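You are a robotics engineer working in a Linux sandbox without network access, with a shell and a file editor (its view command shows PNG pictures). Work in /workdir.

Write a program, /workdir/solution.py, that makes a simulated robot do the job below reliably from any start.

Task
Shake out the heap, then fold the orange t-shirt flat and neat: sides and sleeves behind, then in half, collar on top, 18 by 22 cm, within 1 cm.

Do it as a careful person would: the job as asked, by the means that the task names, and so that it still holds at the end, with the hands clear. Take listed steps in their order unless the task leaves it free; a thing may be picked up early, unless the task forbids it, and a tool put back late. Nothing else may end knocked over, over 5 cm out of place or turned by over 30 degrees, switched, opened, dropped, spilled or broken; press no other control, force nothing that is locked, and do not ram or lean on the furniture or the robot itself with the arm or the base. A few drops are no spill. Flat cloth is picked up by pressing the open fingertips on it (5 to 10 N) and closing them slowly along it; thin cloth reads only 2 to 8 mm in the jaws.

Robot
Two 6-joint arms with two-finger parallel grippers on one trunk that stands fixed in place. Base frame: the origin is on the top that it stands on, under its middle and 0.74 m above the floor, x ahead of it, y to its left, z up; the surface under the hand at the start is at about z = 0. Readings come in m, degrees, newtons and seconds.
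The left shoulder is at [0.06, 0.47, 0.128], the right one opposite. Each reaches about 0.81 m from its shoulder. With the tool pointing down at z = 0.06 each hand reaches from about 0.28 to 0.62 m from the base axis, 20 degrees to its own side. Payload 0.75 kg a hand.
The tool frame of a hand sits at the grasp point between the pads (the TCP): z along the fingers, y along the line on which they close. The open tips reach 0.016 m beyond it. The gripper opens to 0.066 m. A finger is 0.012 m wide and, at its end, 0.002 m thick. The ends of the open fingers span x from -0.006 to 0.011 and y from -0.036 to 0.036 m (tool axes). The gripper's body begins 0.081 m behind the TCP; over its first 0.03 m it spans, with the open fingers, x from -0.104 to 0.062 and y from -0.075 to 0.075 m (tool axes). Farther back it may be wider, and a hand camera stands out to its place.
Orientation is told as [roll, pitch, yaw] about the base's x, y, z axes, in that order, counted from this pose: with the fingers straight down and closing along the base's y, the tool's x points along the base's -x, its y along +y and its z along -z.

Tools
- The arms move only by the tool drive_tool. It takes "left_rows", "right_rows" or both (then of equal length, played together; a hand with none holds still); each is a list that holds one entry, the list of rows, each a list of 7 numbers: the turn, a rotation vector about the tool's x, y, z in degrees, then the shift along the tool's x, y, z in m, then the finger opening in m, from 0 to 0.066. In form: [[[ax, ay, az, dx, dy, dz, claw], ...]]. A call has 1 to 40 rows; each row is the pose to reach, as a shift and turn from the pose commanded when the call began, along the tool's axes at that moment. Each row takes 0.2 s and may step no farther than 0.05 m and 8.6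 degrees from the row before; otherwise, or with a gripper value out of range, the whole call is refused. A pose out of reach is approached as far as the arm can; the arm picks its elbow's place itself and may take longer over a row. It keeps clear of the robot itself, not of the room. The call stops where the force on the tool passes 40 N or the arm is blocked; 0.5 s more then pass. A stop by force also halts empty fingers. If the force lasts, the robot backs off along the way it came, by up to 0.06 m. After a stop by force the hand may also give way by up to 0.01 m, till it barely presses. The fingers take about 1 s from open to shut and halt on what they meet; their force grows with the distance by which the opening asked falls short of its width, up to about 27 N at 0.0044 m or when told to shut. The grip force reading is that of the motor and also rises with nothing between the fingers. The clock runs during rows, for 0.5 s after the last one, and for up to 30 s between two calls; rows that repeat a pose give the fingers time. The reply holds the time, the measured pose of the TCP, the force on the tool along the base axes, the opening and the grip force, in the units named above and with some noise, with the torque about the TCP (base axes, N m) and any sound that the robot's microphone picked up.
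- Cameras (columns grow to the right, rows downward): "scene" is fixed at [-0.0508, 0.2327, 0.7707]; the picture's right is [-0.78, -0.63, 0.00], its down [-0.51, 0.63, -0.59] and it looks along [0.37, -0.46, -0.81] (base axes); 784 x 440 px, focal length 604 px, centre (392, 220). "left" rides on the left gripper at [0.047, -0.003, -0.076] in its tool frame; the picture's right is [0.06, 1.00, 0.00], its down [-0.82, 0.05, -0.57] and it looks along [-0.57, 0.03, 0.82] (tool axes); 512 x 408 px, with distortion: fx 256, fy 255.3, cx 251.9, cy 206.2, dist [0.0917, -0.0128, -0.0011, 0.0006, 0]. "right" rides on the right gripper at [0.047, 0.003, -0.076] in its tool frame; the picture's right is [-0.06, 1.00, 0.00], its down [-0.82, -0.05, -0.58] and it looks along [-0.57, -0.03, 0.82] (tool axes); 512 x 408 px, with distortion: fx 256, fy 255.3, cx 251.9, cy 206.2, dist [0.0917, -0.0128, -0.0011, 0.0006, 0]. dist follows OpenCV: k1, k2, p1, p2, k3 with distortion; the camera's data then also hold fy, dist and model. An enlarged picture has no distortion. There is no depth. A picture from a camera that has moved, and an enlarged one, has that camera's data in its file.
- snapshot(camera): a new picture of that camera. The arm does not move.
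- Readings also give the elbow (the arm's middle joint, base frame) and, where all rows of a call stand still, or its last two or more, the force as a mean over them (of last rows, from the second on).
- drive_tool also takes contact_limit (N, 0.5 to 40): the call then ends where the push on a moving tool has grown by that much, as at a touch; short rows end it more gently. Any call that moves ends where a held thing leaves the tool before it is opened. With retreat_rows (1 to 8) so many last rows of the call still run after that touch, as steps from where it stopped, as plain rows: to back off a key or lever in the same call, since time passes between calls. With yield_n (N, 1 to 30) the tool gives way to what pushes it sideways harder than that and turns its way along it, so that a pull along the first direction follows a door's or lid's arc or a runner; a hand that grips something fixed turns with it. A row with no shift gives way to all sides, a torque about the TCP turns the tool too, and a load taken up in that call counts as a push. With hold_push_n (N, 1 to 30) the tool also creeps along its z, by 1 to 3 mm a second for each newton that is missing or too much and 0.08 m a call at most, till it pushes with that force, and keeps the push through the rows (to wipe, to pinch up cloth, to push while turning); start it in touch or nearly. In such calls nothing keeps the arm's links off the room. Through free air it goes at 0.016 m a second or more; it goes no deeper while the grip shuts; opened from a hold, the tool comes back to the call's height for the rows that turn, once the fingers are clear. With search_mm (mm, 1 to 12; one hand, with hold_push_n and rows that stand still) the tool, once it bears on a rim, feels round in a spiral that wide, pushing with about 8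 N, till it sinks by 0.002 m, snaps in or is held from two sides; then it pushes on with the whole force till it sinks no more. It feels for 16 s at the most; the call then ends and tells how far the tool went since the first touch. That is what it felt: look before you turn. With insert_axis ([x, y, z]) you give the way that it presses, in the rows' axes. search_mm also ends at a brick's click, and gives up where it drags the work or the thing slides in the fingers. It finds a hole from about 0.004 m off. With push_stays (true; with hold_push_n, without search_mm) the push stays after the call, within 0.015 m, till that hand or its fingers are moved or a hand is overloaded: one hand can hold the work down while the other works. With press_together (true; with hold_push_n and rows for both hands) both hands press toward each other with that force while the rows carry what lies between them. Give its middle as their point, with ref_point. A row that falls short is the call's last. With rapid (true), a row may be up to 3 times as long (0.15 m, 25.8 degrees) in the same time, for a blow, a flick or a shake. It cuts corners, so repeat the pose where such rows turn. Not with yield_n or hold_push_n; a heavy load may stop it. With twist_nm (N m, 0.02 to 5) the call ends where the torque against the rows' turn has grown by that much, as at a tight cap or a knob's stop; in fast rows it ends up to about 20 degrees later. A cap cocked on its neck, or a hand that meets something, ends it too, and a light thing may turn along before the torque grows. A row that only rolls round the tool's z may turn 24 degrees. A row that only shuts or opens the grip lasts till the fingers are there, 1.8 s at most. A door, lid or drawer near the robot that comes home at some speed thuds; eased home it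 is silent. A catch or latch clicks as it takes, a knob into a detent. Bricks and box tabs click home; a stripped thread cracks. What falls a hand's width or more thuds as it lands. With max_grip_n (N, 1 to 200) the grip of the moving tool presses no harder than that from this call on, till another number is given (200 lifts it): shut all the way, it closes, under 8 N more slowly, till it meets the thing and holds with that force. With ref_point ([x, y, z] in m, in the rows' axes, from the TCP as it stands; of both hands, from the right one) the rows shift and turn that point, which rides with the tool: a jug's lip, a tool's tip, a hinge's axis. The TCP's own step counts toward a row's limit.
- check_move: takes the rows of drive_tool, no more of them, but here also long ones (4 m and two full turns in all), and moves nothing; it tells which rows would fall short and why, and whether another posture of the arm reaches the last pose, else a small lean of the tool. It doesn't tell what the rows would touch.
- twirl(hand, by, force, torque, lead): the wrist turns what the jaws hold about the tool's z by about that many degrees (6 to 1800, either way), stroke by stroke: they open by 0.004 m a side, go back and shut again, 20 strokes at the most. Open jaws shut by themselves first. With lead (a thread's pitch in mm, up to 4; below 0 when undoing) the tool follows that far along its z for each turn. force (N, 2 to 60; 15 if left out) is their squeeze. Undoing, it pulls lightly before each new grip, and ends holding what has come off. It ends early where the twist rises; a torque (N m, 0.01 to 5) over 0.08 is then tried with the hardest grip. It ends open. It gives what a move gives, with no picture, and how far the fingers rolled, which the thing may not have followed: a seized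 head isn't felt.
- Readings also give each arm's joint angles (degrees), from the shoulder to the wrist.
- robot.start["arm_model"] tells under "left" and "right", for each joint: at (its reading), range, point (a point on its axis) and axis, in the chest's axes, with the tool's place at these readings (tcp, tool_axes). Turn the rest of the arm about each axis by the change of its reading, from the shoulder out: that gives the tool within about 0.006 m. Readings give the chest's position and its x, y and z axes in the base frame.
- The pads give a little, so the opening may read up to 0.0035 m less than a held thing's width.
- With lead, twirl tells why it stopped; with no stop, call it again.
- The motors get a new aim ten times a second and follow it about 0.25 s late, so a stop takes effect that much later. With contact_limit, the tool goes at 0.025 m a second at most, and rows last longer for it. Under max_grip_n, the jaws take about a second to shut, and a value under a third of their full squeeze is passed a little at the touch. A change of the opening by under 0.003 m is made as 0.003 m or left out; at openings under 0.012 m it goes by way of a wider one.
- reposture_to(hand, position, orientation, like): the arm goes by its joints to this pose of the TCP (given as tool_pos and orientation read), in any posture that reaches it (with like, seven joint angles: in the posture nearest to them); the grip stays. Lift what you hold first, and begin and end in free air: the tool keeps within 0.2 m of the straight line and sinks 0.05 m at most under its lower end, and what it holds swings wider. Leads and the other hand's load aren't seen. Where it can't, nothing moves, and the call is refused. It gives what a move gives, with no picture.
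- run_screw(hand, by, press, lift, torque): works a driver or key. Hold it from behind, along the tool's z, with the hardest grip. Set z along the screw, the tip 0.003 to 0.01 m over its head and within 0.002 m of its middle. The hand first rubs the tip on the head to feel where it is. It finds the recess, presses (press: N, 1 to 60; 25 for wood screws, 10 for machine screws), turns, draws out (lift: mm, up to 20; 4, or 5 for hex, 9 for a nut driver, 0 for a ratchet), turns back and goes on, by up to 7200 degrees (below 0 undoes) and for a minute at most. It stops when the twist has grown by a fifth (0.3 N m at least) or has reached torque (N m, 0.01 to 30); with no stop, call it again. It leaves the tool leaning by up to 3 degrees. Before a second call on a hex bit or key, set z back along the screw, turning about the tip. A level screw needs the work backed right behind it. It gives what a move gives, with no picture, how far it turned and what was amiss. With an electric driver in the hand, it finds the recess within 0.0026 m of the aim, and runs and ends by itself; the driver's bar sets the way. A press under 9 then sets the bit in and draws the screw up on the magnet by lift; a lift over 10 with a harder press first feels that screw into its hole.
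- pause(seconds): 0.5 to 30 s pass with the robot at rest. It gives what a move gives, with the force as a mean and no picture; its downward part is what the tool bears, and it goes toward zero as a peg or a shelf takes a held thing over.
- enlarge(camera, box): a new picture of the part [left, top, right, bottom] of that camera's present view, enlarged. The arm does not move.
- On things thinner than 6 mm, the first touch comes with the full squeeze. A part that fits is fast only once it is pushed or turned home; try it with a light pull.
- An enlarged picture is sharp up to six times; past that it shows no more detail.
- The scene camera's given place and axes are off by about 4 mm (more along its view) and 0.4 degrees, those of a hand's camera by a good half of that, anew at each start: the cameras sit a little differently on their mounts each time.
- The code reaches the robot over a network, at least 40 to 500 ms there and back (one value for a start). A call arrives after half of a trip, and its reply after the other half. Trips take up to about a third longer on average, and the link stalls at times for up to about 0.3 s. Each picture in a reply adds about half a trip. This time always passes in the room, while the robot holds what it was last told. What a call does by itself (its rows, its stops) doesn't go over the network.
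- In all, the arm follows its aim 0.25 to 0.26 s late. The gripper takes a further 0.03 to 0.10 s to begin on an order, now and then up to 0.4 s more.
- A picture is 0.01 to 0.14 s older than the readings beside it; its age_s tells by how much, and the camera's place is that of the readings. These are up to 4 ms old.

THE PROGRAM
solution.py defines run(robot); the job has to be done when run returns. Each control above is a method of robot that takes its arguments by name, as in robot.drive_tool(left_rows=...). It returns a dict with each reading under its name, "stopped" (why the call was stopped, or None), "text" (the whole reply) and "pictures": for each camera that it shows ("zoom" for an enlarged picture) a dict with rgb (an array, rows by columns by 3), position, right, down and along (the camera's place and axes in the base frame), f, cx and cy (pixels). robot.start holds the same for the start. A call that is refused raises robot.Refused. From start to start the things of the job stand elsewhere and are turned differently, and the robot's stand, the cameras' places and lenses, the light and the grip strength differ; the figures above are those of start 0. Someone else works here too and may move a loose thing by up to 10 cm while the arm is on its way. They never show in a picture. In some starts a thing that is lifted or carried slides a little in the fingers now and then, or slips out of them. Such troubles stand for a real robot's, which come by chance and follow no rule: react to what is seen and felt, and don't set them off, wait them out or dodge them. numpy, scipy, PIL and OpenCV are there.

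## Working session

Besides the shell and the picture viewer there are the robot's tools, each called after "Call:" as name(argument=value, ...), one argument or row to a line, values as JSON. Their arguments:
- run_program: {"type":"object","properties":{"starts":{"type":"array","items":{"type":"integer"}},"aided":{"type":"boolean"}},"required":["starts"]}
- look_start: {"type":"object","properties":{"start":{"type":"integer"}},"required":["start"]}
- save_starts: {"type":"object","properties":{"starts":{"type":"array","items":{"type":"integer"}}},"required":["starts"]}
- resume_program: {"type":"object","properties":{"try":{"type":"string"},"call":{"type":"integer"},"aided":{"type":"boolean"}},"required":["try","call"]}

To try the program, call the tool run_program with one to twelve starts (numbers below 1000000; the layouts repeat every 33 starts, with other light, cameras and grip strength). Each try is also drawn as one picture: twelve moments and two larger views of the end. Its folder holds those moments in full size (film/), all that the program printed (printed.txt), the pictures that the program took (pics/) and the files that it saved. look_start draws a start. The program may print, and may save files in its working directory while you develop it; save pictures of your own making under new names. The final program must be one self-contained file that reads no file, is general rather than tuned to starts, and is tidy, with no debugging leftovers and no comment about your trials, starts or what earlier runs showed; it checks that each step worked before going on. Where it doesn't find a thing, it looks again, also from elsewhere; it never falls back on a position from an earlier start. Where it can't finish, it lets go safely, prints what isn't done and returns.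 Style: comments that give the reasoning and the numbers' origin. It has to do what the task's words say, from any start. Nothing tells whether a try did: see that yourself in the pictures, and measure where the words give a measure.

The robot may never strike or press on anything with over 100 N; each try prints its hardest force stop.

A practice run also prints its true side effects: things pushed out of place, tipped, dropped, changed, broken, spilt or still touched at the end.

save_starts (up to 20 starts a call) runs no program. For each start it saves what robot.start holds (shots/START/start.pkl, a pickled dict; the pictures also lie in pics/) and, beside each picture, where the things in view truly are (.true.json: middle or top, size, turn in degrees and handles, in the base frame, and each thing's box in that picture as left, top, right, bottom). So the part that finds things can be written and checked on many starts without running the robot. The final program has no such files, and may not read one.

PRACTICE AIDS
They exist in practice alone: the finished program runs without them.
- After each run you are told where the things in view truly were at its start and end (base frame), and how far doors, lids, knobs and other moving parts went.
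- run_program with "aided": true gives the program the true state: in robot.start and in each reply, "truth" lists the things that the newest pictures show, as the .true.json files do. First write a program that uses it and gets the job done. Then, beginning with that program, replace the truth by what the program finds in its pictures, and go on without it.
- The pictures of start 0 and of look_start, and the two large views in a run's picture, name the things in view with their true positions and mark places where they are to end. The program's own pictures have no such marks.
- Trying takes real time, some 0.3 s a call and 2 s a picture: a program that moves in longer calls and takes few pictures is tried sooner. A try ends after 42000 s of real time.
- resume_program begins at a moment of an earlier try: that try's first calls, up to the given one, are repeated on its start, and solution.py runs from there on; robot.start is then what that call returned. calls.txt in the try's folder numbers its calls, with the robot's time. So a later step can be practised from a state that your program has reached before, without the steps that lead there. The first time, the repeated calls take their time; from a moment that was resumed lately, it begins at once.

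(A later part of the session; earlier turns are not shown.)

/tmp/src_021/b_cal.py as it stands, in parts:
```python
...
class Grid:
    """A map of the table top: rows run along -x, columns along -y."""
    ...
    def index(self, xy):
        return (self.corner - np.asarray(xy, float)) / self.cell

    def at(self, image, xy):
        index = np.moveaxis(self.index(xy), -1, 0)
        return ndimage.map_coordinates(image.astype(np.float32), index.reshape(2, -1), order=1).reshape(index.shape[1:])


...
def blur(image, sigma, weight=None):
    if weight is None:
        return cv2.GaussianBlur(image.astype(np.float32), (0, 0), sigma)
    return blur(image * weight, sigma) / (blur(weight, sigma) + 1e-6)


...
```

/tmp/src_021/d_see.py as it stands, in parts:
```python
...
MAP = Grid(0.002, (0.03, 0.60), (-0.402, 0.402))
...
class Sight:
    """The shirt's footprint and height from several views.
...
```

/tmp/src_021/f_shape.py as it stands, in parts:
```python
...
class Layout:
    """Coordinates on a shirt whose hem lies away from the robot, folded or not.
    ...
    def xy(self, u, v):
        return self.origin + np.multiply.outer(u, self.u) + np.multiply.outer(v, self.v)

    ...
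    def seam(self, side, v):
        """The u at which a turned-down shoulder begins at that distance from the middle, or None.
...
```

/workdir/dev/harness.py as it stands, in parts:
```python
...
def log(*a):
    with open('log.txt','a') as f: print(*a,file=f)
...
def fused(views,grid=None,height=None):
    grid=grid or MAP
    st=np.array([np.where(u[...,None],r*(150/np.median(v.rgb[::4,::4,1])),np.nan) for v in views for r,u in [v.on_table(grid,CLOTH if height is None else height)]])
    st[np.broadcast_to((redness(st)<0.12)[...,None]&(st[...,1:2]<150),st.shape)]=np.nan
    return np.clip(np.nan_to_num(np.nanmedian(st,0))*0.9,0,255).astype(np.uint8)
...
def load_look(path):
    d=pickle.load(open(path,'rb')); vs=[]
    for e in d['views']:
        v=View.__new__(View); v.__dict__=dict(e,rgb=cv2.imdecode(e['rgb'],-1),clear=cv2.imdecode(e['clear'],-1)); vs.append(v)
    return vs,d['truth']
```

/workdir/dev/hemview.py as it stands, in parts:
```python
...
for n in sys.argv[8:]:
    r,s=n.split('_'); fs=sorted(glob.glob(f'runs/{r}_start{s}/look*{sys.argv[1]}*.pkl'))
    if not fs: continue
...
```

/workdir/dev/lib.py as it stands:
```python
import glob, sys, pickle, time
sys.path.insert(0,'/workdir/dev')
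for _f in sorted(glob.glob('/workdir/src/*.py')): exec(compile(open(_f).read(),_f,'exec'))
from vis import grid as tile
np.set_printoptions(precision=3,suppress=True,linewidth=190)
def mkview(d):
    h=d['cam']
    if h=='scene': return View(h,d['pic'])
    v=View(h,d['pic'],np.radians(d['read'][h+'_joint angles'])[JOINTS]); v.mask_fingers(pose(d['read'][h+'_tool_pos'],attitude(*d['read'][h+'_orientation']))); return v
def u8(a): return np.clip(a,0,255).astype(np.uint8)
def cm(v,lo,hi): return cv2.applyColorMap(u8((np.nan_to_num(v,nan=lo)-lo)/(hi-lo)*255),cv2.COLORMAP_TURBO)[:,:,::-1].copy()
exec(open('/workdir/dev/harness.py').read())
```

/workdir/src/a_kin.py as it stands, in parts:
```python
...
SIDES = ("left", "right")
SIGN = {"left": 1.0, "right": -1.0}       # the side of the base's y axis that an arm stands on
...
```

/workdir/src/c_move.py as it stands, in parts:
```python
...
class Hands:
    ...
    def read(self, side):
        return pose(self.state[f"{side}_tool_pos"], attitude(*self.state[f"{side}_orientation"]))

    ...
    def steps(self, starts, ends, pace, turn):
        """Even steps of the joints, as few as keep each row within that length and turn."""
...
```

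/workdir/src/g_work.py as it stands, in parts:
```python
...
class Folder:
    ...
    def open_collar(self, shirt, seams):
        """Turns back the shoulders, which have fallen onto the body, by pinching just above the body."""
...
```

View /tmp/m.png

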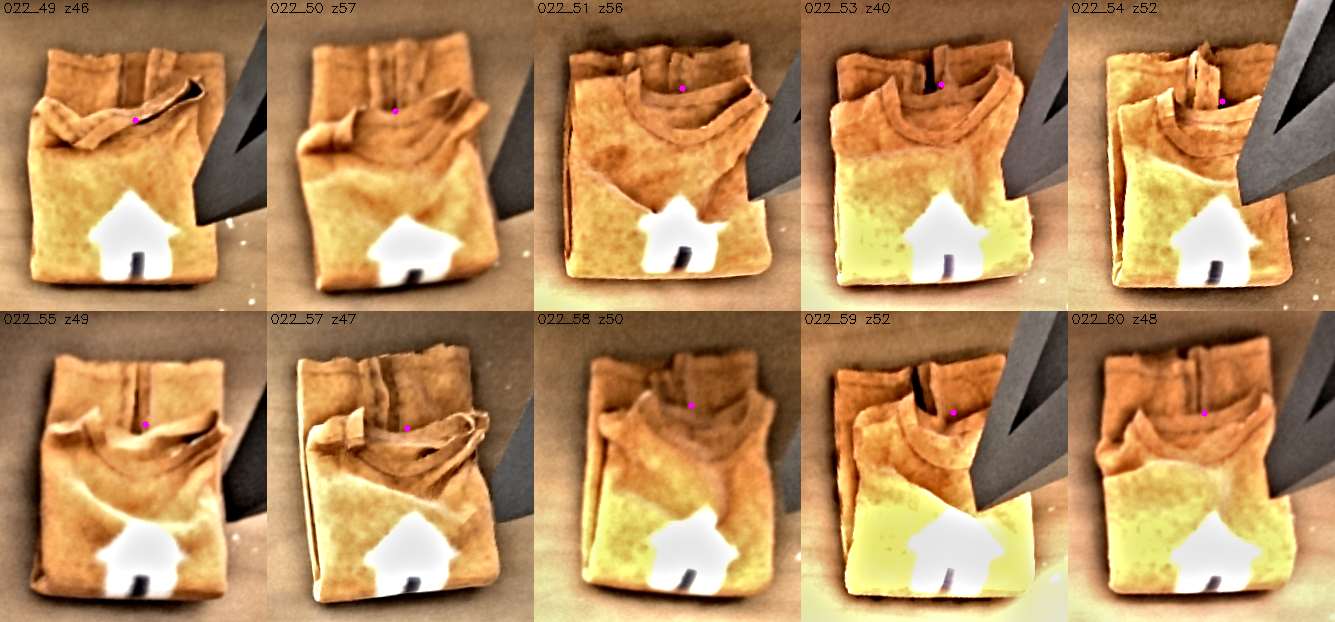

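```bash
cd /workdir; for s in 52 56; do echo == $s; awk '/^STEP open_collar/{p=1} p{print} /^STEP stretch/{exit}' runs/022_start$s/log.txt | grep -vE "truth|EDGES|look0" | cut -c1-170 | grep -A2 -E "max_grip|PINCH|CARRY|STEP" | head -70; done; cat dev/steps.py
```

```text
== 52
STEP open_collar half 0.157 len 0.289 crooked 0.008 at [ 0.532 -0.026] turn 4.9 over 0.075 0.087 size [0.405 0.285] white 81 rect [0.292 0.476]
#44 drive_tool rows=7 {} t=65.1 real=13/655 stopped=None
    l tips [203.713 301.44  334.871] off [ 2.  -1.1 -2.4] F [4.6, -3.4, 4.8] w 0.0659 0.0 lag [ 0.2 -0.7  0.1 -0.  -0.1  0.1]
--
#51 drive_tool rows=7 {'max_grip_n': 25} t=76.5 real=138/842 stopped=None
    l tips [339.575  95.501   7.168] off [-3.9  0.2 -4.3] F [-1.9, 1.6, 3.8] w 0.0022 32.9 lag [-0.4 -0.3 -0.3  0.3  0.  -0.3]
    r tips [ 360.192 -116.367    6.781] off [-1.6 -0.8 -3.9] F [-0.5, 0.1, 2.6] w 0.0026 32.4 lag [-0.1 -0.4 -0.1  0.1  0.  -0.3]
PINCH True [0.0022, 0.0026]
#52 drive_tool rows=3 {} t=77.7 real=44/887 stopped=None
    l tips [318.596 102.663  43.714] off [ -1.9   4.5 -14.9] F [3.4, -4.8, -4.3] w 0.0022 32.9 lag [ 0.2 -1.6 -0.4 -0.   0.1  0.2]
--
CARRY True 
#58 drive_tool rows=9 {} t=86.5 real=9/1094 stopped=None
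    l tips [200.313 301.157 330.966] off [-1.4 -1.4 -6.3] F [0.5, -1.1, -4.1] w 0.0659 0.1 lag [-0.5 -0.4 -1.  -0.   0.1 -0.1]
--
STEP stretch half 0.141 len 0.308 crooked 0.072 at [ 0.393 -0.024] turn 5.1 over 0.107 0.081 size [0.347 0.318] white 0 rect [0.338 0.355]
== 56
STEP open_collar half 0.157 len 0.297 crooked 0.004 at [ 0.542 -0.022] turn 2.4 over 0.073 0.09 size [0.406 0.293] white 113 rect [0.299 0.478]
#41 drive_tool rows=7 {} t=64.3 real=11/656 stopped=None
    l tips [198.311 294.07  334.006] off [ 2.2 -1.5 -4.6] F [5.1, -4.0, 4.8] w 0.0659 0.1 lag [ 0.2 -0.5 -0.6 -0.   0.4  0.3]
--
#48 drive_tool rows=7 {'max_grip_n': 25} t=75.9 real=103/816 stopped=None
    l tips [339.837  90.633   7.105] off [-2.9  0.1 -3.8] F [1.7, -2.3, 4.5] w 0.0034 19.3 lag [-0.4 -0.2 -0.4  0.4  0.4 -0.4]
    r tips [ 358.493 -117.601    7.931] off [ 0.1 -1.7 -4.2] F [1.1, 0.6, 4.5] w 0.0025 22.2 lag [ 0.1 -0.3 -0.2  0.   0.4  0.1]
PINCH True [0.0034, 0.0025]
#49 drive_tool rows=1 {} t=77.2 real=54/870 stopped=None
    l tips [337.901  95.625   7.917] off [ -4.9   5.1 -15. ] F [0.0, 0.5, -2.7] w 0.0458 0.1 lag [-0.2 -1.2 -1.1  0.2  0.6 -0.1]
--
CARRY False 
#51 drive_tool rows=9 {} t=81.0 real=8/911 stopped=None
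    l tips [195.706 295.255 332.311] off [-0.4 -0.4 -6.3] F [0.0, 0.1, -4.2] w 0.0657 0.0 lag [ 0.1 -0.6 -0.9 -0.3 -0.1  0.3]
--
STEP open_collar half 0.158 len 0.290 crooked 0.005 at [ 0.531 -0.02 ] turn 2.0 over 0.068 0.09 size [0.408 0.288] white 60 rect [0.293 0.475]
#64 drive_tool rows=7 {} t=96.2 real=14/966 stopped=None
    l tips [201.944 293.997 335.704] off [ 5.7 -1.4 -2.9] F [5.0, -3.7, 4.4] w 0.0657 0.0 lag [ 0.9 -0.9  0.3  0.1  0.2  1.1]
--
#71 drive_tool rows=7 {'max_grip_n': 25} t=118.1 real=349/1364 stopped=None
    l tips [330.464  92.827   6.74 ] off [-3.8  2.5 -6.1] F [-1.7, -0.2, 4.0] w 0.0061 5.6 lag [-0.1 -0.4 -0.6 -0.1  0.2  0.2]
    r tips [ 351.356 -118.832    7.637] off [-2.1 -1.3 -2.6] F [-1.5, -0.5, 3.9] w 0.0027 10.7 lag [-0.  -0.2 -0.3  0.  -0.1 -0. ]
--
PINCH True [0.0061, 0.0027]
#73 drive_tool rows=1 {} t=120.5 real=41/1438 stopped=None
    l tips [327.932  96.576   8.369] off [ -6.3   6.3 -16.5] F [0.6, -0.4, -5.0] w 0.046 0.0 lag [-0.1 -1.3 -1.2 -0.1  0.6  0.1]
--
CARRY False 
#75 drive_tool rows=9 {} t=124.6 real=6/1475 stopped=None
    l tips [198.27  292.585 330.174] off [ 2.  -2.9 -8.4] F [1.7, 0.6, -5.1] w 0.0659 0.0 lag [-0.  -1.  -0.9 -0.   0.4 -0.1]
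--
STEP open_collar half 0.159 len 0.293 crooked 0.005 at [ 0.524 -0.023] turn 2.5 over 0.07 0.091 size [0.412 0.288] white 144 rect [0.293 0.48 ]
#88 drive_tool rows=7 {} t=141.0 real=15/1530 stopped=None
    l tips [200.308 293.006 334.255] off [ 3.9 -2.2 -4.3] F [4.3, -3.2, 4.6] w 0.0659 0.1 lag [ 0.4 -0.8 -0.2  0.1  0.3  0.6]
--
#95 drive_tool rows=7 {'max_grip_n': 25} t=157.1 real=247/1833 stopped=None
    l tips [327.815  91.524   6.76 ] off [-2.   1.2 -4.9] F [2.4, -2.3, 2.2] w 0.0042 27.4 lag [-0.2 -0.5 -0.2  0.2  0.1 -0.1]
    r tips [ 342.705 -119.842    7.677] off [-1.9 -2.8 -2.1] F [-0.8, -0.4, 2.9] w 0.0023 27.1 lag [-0.1  0.1 -0.5  0.3 -0.2 -0.4]
PINCH True [0.0042, 0.0023]
#96 drive_tool rows=1 {} t=158.5 real=45/1878 stopped=None
    l tips [324.447  96.525   8.345] off [ -5.4   6.2 -15.3] F [0.9, -0.5, -4.3] w 0.0464 0.0 lag [-0.1 -1.4 -0.8  0.3 -0.1 -0.1]
--
CARRY False 
#98 drive_tool rows=9 {} t=162.2 real=6/1909 stopped=None
    l tips [198.441 292.99  330.037] off [ 2.  -2.2 -8.5] F [1.0, 0.2, -3.7] w 0.0659 0.1 lag [ 0.1 -0.8 -1.2 -0.   0.6  0.4]
--
STEP open_collar half 0.159 len 0.293 crooked 0.006 at [ 0.517 -0.026] turn 3.0 over 0.054 0.088 size [0.401 0.289] white 89 rect [0.295 0.461]
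#111 drive_tool rows=7 {} t=178.5 real=14/1961 stopped=None
    l tips [200.912 292.594 334.342] off [ 4.6 -2.5 -4.1] F [4.4, -3.0, 5.0] w 0.0659 0.0 lag [ 0.4 -1.  -0.1  0.1  0.3  0.6]
--
#118 drive_tool rows=7 {'max_grip_n': 25} t=191.1 real=116/2122 stopped=None
    l tips [324.747  89.906   7.322] off [-1.1  2.1 -4.7] F [-0.6, -0.9, 2.6] w 0.004 25.7 lag [-0.  -0.4 -0.3  0.5  0.2 -0.1]
    r tips [ 332.331 -119.799    7.686] off [-1.5 -1.3 -3.4] F [-0.4, -1.1, 3.3] w 0.0023 26.8 lag [-0.1 -0.3 -0.2  0.1 -0.1 -0.4]
PINCH True [0.004, 0.0023]
#119 drive_tool rows=3 {} t=192.3 real=44/2166 stopped=None
    l tips [302.291  96.797  42.067] off [ -1.9   5.5 -17. ] F [2.0, -2.4, -4.2] w 0.004 25.6 lag [ 0.2 -1.8 -0.6  0.1  0.2  0.2]
--
CARRY True 
#125 drive_tool rows=9 {} t=201.9 real=10/2385 stopped=None
    l tips [195.441 293.707 333.234] off [-0.9 -1.4 -5.3] F [-0.8, 0.0, -4.1] w 0.0659 0.0 lag [-0.4 -0.7 -0.6 -0.1 -0.3  0.1]
--
STEP stretch half 0.154 len 0.327 crooked 0.038 at [0.381 0.047] turn -8.1 over 0.054 0.102 size [0.363 0.342] white 152 rect [0.372 0.377]
import sys; sys.path.insert(0,'/workdir/dev')
from lib import *
# steps.py run starts tags : one row a start, the saved look pictures cropped
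ims=[]; tags=sys.argv[3].split(','); n=0
for s in sys.argv[2].split(','):
    fs=[f for f in sorted(glob.glob(f'runs/{sys.argv[1]}_start{s}/look*.png')) if any(t in f.split('/')[-1] for t in tags)]
    ims.append([cv2.imread(f)[:,66:336,::-1].copy() for f in fs])
    for im,f in zip(ims[-1],fs): cv2.putText(im,s+' '+f.split('look')[-1][:-4],(3,280),0,0.45,(0,0,0))
n=max(map(len,ims)); blank=np.zeros((285,270,3),np.uint8)
if len(sys.argv)>4: n=int(sys.argv[4]); tile([i for r in ims for i in r],n)
else: tile([i for r in ims for i in r+[blank]*(n-len(r))],n)
```

```bash
cd /workdir; cat > dev/opens.py <<'E'
import sys,re,glob,numpy as np
np.set_printoptions(linewidth=220,suppress=True,precision=3)
for d in sys.argv[1:]:
    txt=open(d+'/log.txt').read(); steps=[m for m in re.finditer(r'^STEP (\w+) half (\S+) len (\S+) crooked \S+ at \[(.*?)\]',txt,re.M)]
    for a,b in zip(steps,steps[1:]):
        if a[1]!='open_collar': continue
        seg=txt[a.end():b.start()]
        calls=re.findall(r'#(\d+) drive_tool rows=(\d+) (\{.*?\}).*\n +l tips \[(.*?)\].* F \[(.*?)\] w (\S+) .*\n +r tips \[(.*?)\].* F \[(.*?)\] w (\S+) ',seg)
        k=next((i for i,c in enumerate(calls) if 'max_grip' in c[2]),None)
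        if k is None: continue
        z=lambda c:f"{float(c[3].split()[2]):4.1f}/{float(c[6].split()[2]):4.1f}"
        w=' '.join(f'{float(c[5])*1000:.1f}/{float(c[8])*1000:.1f}' for c in calls[k:k+6] if float(c[5])<0.02)
        print(d[5:].replace('start',''),'z',z(calls[k-1]),z(calls[k]),'Fz',calls[k-1][4].split(',')[2],calls[k-1][7].split(',')[2],'| len',a[3],b[3],f'dx {float(b[4].split()[0])-float(a[4].split()[0]):+.3f}','| w',w)
E
python3 dev/opens.py runs/019_start* runs/02[012]_start*
```

```text
019_12 z  8.2/ 8.2  6.4/ 6.6 Fz  4.4  6.3 | len 0.319 0.425 dx -0.012 | w 2.3/2.3 2.3/2.3 2.3/2.3 2.3/2.3 2.3/2.3
019_13 z  9.0/ 8.5  7.3/ 6.9 Fz  5.7  4.5 | len 0.304 0.424 dx -0.019 | w 2.2/2.7 2.2/2.5 2.2/2.5 2.2/2.5 2.2/2.5
019_14 z  9.4/ 8.9  7.8/ 7.3 Fz  6.3  5.4 | len 0.304 0.425 dx -0.013 | w 1.9/2.7 1.9/2.7 1.9/2.7 1.9/2.7 1.9/2.7
019_15 z  8.2/ 8.1  7.3/ 6.5 Fz  6.3  5.1 | len 0.309 0.431 dx -0.010 | w 1.9/2.5 1.9/2.5 1.9/2.5 1.9/2.5 1.9/2.5
019_16 z  7.9/ 8.3  6.2/ 6.7 Fz  3.3  2.8 | len 0.302 0.426 dx -0.008 | w 2.1/2.1 2.1/2.1 2.1/2.1 2.1/2.1 2.1/2.1
019_17 z  8.0/ 8.7  6.3/ 7.1 Fz  6.1  6.1 | len 0.300 0.423 dx -0.009 | w 2.2/1.9 2.2/1.9 2.2/1.9 2.2/1.9 2.2/1.9
019_18 z  8.4/ 7.8  6.7/ 6.6 Fz  4.5  6.0 | len 0.307 0.427 dx -0.016 | w 1.9/2.7 1.9/2.7 1.9/2.7 1.9/2.7 1.9/2.7
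019_19 z  9.6/ 7.8  8.1/ 6.5 Fz  7.1  4.8 | len 0.306 0.420 dx -0.020 | w 2.3/2.3 2.2/2.3 2.2/2.3 2.3/2.3 2.3/2.3
019_20 z  7.7/ 8.1  6.2/ 6.0 Fz  4.4  3.4 | len 0.315 0.423 dx -0.015 | w 2.4/3.0 2.4/3.0 2.4/3.0 2.4/3.0 2.4/3.0
019_21 z  8.2/ 6.3  6.3/ 4.6 Fz  4.8  5.0 | len 0.302 0.424 dx -0.006 | w 2.2/2.4 2.1/2.4 2.1/2.4 2.1/2.4 2.1/2.4
019_22 z  7.7/ 7.4  5.3/ 5.1 Fz  3.4  4.7 | len 0.307 0.422 dx -0.009 | w 2.3/2.5 2.3/2.5 2.3/2.5 2.3/2.5 2.3/2.5
019_23 z  8.4/ 8.7  7.3/ 7.4 Fz  5.7  6.2 | len 0.301 0.429 dx -0.015 | w 3.5/2.5 3.5/2.5 3.5/2.5 3.5/2.5 3.5/2.5
020_24 z  7.8/ 8.3  6.6/ 6.6 Fz  5.1  6.5 | len 0.306 0.428 dx -0.012 | w 2.0/2.4 2.0/2.4 2.0/2.4 2.0/2.4 2.0/2.4
020_25 z  8.3/ 7.5  6.3/ 6.2 Fz  3.3  5.8 | len 0.300 0.423 dx -0.008 | w 2.4/2.2 2.2/2.2 2.2/2.2 2.2/2.2 2.2/2.2
020_26 z  8.0/ 9.5  6.1/ 8.0 Fz  4.3  7.2 | len 0.302 0.422 dx -0.008 | w 1.9/2.2 1.9/2.2 1.9/2.2 1.9/2.2 1.9/2.2
020_27 z  8.2/ 8.7  6.5/ 7.3 Fz  5.3  5.9 | len 0.306 0.431 dx -0.024 | w 3.1/2.8 3.1/2.8 3.1/2.8 3.1/2.8 3.1/2.8
020_28 z  8.3/ 7.6  6.7/ 6.3 Fz  5.8  4.6 | len 0.299 0.426 dx -0.012 | w 2.3/2.1 2.3/2.1 2.3/2.1 2.3/2.1 2.3/2.1
020_29 z  7.3/ 9.9  5.7/ 8.5 Fz  5.8  8.1 | len 0.304 0.427 dx -0.011 | w 1.9/2.9 1.9/2.7 1.9/2.7 1.9/2.7 1.9/2.7
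020_30 z  7.7/ 7.7  5.6/ 6.7 Fz  4.1  5.8 | len 0.299 0.427 dx -0.022 | w 2.2/2.8 2.2/2.8 2.2/2.8 2.0/2.8 2.2/2.8
020_31 z  8.6/ 7.7  6.8/ 6.6 Fz  5.5  4.7 | len 0.310 0.425 dx -0.009 | w 2.2/2.2 2.2/2.2 2.2/2.2 2.2/2.2 2.2/2.2
020_33 z  7.1/ 7.8  5.6/ 6.3 Fz  3.8  4.5 | len 0.301 0.437 dx -0.006 | w 2.1/1.8 2.1/1.8 2.1/1.8 2.1/1.8 2.1/1.8
020_34 z  6.6/ 9.5  5.8/ 7.5 Fz  6.0  5.4 | len 0.306 0.425 dx -0.008 | w 2.2/2.2 2.2/2.2 2.2/2.2 2.2/2.2 2.2/2.2
020_35 z  9.2/ 7.4  8.0/ 6.7 Fz  4.8  5.2 | len 0.308 0.421 dx -0.010 | w 2.3/2.3 2.3/2.3 2.3/2.3 2.3/2.3 2.3/2.3
020_44 z  7.6/ 8.0  5.8/ 6.4 Fz  4.4  5.2 | len 0.312 0.422 dx -0.010 | w 2.3/2.3 2.3/2.0 2.3/2.0 2.3/2.0 2.3/2.0
021_36 z  9.0/ 8.7  7.8/ 7.4 Fz  5.3  7.4 | len 0.304 0.424 dx -0.010 | w 2.2/2.3 2.2/2.2 2.2/2.2 2.2/2.2 2.2/2.2
021_37 z  9.2/ 8.2  7.8/ 6.8 Fz  7.5  4.9 | len 0.303 0.327 dx -0.123 | w 3.6/2.1 3.6/2.1 3.6/2.1 3.6/2.1 3.6/2.1
021_37 z  9.0/ 8.8  7.8/ 7.4 Fz  8.1  6.0 | len 0.321 0.250 dx -0.167 | w 4.5/7.8 4.5/7.8 4.5/7.8 4.5/7.8 4.5/7.8 4.5/4.2
021_37 z 10.9/10.2 10.3/ 8.7 Fz  11.8  7.9 | len 0.284 0.229 dx -0.198 | w 7.2/4.5 6.9/4.2 6.9/4.2 6.9/4.2 6.9/4.2
021_38 z  8.7/ 7.3  6.9/ 5.6 Fz  6.2  4.2 | len 0.309 0.432 dx -0.020 | w 3.0/3.2 3.0/3.2 3.0/3.2 3.0/3.2 3.0/3.2
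021_39 z  8.1/ 7.3  6.5/ 5.5 Fz  6.3  4.0 | len 0.304 0.424 dx -0.010 | w 2.3/2.9 2.3/2.6 2.3/2.6 2.3/2.6 2.3/2.6
021_40 z  7.9/ 9.3  7.1/ 7.9 Fz  5.4  6.8 | len 0.304 0.427 dx -0.017 | w 2.3/2.7 2.3/2.3 2.3/2.3 2.3/2.3 2.3/2.3
021_41 z  7.2/ 8.5  5.5/ 6.8 Fz  5.3  5.7 | len 0.298 0.421 dx -0.008 | w 2.1/2.3 1.8/2.3 1.8/2.3 1.8/2.3 1.8/2.3
021_42 z  9.8/ 7.5  7.3/ 5.6 Fz  7.2  3.8 | len 0.302 0.424 dx -0.010 | w 2.0/2.3 2.0/2.3 2.0/2.3 2.0/2.3 2.0/2.3
021_43 z  8.5/ 8.5  7.0/ 6.8 Fz  5.4  6.8 | len 0.298 0.421 dx -0.017 | w 2.2/2.9 1.8/2.9 1.8/2.9 1.8/2.9 1.8/2.9
021_45 z  7.7/ 7.7  6.9/ 6.7 Fz  3.7  5.5 | len 0.297 0.421 dx -0.022 | w 2.3/2.3 2.3/2.3 2.3/2.3 2.3/2.3 2.3/2.3
021_46 z  8.1/ 9.4  6.9/ 7.8 Fz  5.1  5.9 | len 0.317 0.424 dx -0.017 | w 2.0/3.0 2.0/3.0 2.0/3.0 2.0/3.0 2.0/3.0
021_47 z  9.2/ 7.7  7.8/ 5.5 Fz  7.1  4.3 | len 0.304 0.430 dx -0.005 | w 2.6/2.2 2.4/2.2 2.4/2.2 2.4/2.2 2.4/2.2
021_48 z  8.6/ 8.1  7.3/ 6.6 Fz  5.1  5.5 | len 0.298 0.423 dx -0.011 | w 2.1/1.9 1.9/1.9 1.9/1.9 1.9/1.9 1.9/1.9
022_49 z  8.3/ 7.3  6.7/ 6.0 Fz  4.0  4.9 | len 0.312 0.422 dx -0.017 | w 1.9/2.9 1.9/2.9 1.9/2.9 1.9/2.9 1.9/2.9
022_50 z  6.9/ 8.3  5.1/ 7.0 Fz  4.4  6.4 | len 0.304 0.423 dx -0.007 | w 2.1/1.8 2.1/1.8 2.1/1.8 2.1/1.8 2.1/1.8
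022_51 z  6.9/ 9.5  5.6/ 8.1 Fz  4.7  6.6 | len 0.302 0.429 dx -0.019 | w 2.2/2.8 2.2/2.8 2.2/2.8 2.2/2.8 2.2/2.8
022_52 z  8.5/ 8.4  7.2/ 6.8 Fz  3.9  4.7 | len 0.289 0.308 dx -0.139 | w 2.2/2.6 2.2/2.6 2.2/2.6 2.2/2.6 2.2/2.6
022_53 z  8.7/ 8.5  7.4/ 7.1 Fz  6.6  5.6 | len 0.306 0.425 dx -0.018 | w 2.2/2.8 2.2/2.8 2.2/2.8 2.2/2.8 2.2/2.8
022_54 z  8.1/ 8.9  6.2/ 6.6 Fz  3.8  4.4 | len 0.314 0.425 dx -0.006 | w 2.1/2.3 1.9/2.3 1.9/2.3 1.9/2.3 2.1/2.3
022_55 z  7.2/ 9.0  5.9/ 7.8 Fz  4.5  7.4 | len 0.293 0.419 dx -0.020 | w 1.9/2.9 1.9/2.9 1.9/2.9 1.9/2.9 1.9/2.9
022_56 z  8.4/ 9.1  7.1/ 7.9 Fz  4.9  6.7 | len 0.297 0.290 dx -0.011 | w 3.4/2.5
022_56 z  8.7/ 9.4  6.7/ 7.6 Fz  4.6  4.8 | len 0.290 0.293 dx -0.007 | w 6.1/2.7 6.1/2.7
022_56 z  8.5/ 9.2  6.8/ 7.7 Fz  3.6  5.6 | len 0.293 0.293 dx -0.007 | w 4.2/2.3
022_56 z  8.4/ 9.4  7.3/ 7.7 Fz  4.2  4.3 | len 0.293 0.327 dx -0.136 | w 4.0/2.3 4.0/2.3 4.0/2.3 4.0/2.3 4.0/2.3
022_56 z  7.9/ 9.2  6.1/ 7.8 Fz  3.1  6.4 | len 0.332 0.332 dx -0.009 | w 2.9/8.6 2.9/8.6 2.9/8.6 2.9/8.6 2.9/8.6
022_56 z  8.8/ 8.7  6.7/ 8.1 Fz  2.9  5.4 | len 0.332 0.336 dx -0.001 | w 3.4/3.2
022_56 z  8.4/ 9.2  7.5/ 8.0 Fz  5.7  6.6 | len 0.330 0.326 dx -0.010 | w 7.8/3.4 7.8/3.4 7.8/3.4 7.8/3.4 7.8/3.4
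022_56 z  9.1/ 9.4  7.6/ 7.5 Fz  4.1  4.8 | len 0.326 0.324 dx -0.016 | w 4.6/3.4
022_56 z  9.0/ 9.5  7.4/ 8.0 Fz  4.4  5.6 | len 0.324 0.319 dx -0.015 | w 4.6/3.2
022_56 z  8.3/ 9.7  7.3/ 8.7 Fz  4.6  5.1 | len 0.319 0.296 dx -0.151 | w 5.3/4.4 5.3/4.4 5.3/4.4 5.3/4.4 5.3/4.4
022_56 z  7.8/12.9  6.7/11.5 Fz  5.6  13.0 | len 0.296 0.292 dx -0.011 | w 4.9/2.7
022_56 z  7.4/10.6  6.8/ 6.9 Fz  4.1  7.0 | len 0.292 0.290 dx -0.013 | w 6.3/2.3
022_57 z  7.7/ 9.5  6.0/ 7.7 Fz  4.8  4.9 | len 0.309 0.424 dx -0.015 | w 2.0/2.5 2.0/2.5 2.0/2.5 2.0/2.5 2.0/2.5
022_58 z  8.0/ 8.1  6.2/ 6.3 Fz  6.1  5.0 | len 0.302 0.428 dx -0.006 | w 2.3/2.3 2.3/2.3 2.3/2.3 2.3/2.3 2.3/2.3
022_59 z  7.6/ 8.9  5.7/ 7.7 Fz  3.9  5.8 | len 0.304 0.425 dx -0.007 | w 2.2/2.2 2.2/2.2 2.2/2.2 2.2/2.2 2.2/2.2
022_60 z  7.2/ 8.9  6.3/ 7.6 Fz  6.2  6.7 | len 0.301 0.430 dx -0.019 | w 2.9/2.7 2.9/2.7 2.9/2.7 2.9/2.7 2.9/2.7
```

```bash
cd /workdir; cat > dev/openview.py <<'E'
import sys,re; sys.path.insert(0,'/workdir/dev')
from lib import *
ims=[]
for n in sys.argv[2:]:
    r,s=n.split('_'); d=f'runs/{r}_start{s}'; f=sorted(glob.glob(d+'/look*open_collar.pkl'))[0]; vs,t=load_look(f); S=Sight(vs); L=Layout(S)
    g=Grid(0.001,(0.20,0.44),(-0.27,0.25))
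    if sys.argv[1]=='h': im=cm(MAP.at(S.height,g.xy),0,0.03)
    else:
        im=fused(vs,g,0.01); Lm=im[...,1].astype(np.float32); im=u8(im*0.9+(1.5*(Lm-blur(Lm,0.012/g.cell)))[...,None])
    for side in SIDES:
        u=L.seam(side,0.105); k=SIGN[side]
        for du,c in ((0,(255,255,255)),(0.022-0.023,(0,0,255)),(0.022+0.023,(0,0,255))):
            cv2.circle(im,tuple(g.index(L.xy(u+du,k*0.105)).round().astype(int)[::-1].tolist()),3,c,-1)
    cv2.putText(im,n,(3,14),0,0.5,(255,255,255)); ims.append(im)
tile(ims,3)
E
rm -f /tmp/m.png; python3 dev/openview.py c 021_37 022_52 022_56 019_23 022_51 022_55 020_27 021_38 022_50; cp /tmp/m.png /tmp/a.png; python3 dev/openview.py h 021_37 022_52 022_56 019_23 022_51 022_55 020_27 021_38 022_50; cp /tmp/m.png /tmp/b.png; python3 dev/steps.py 022 52,56 stretch,shake,collar,fail 7
```

```text
(no output)
```

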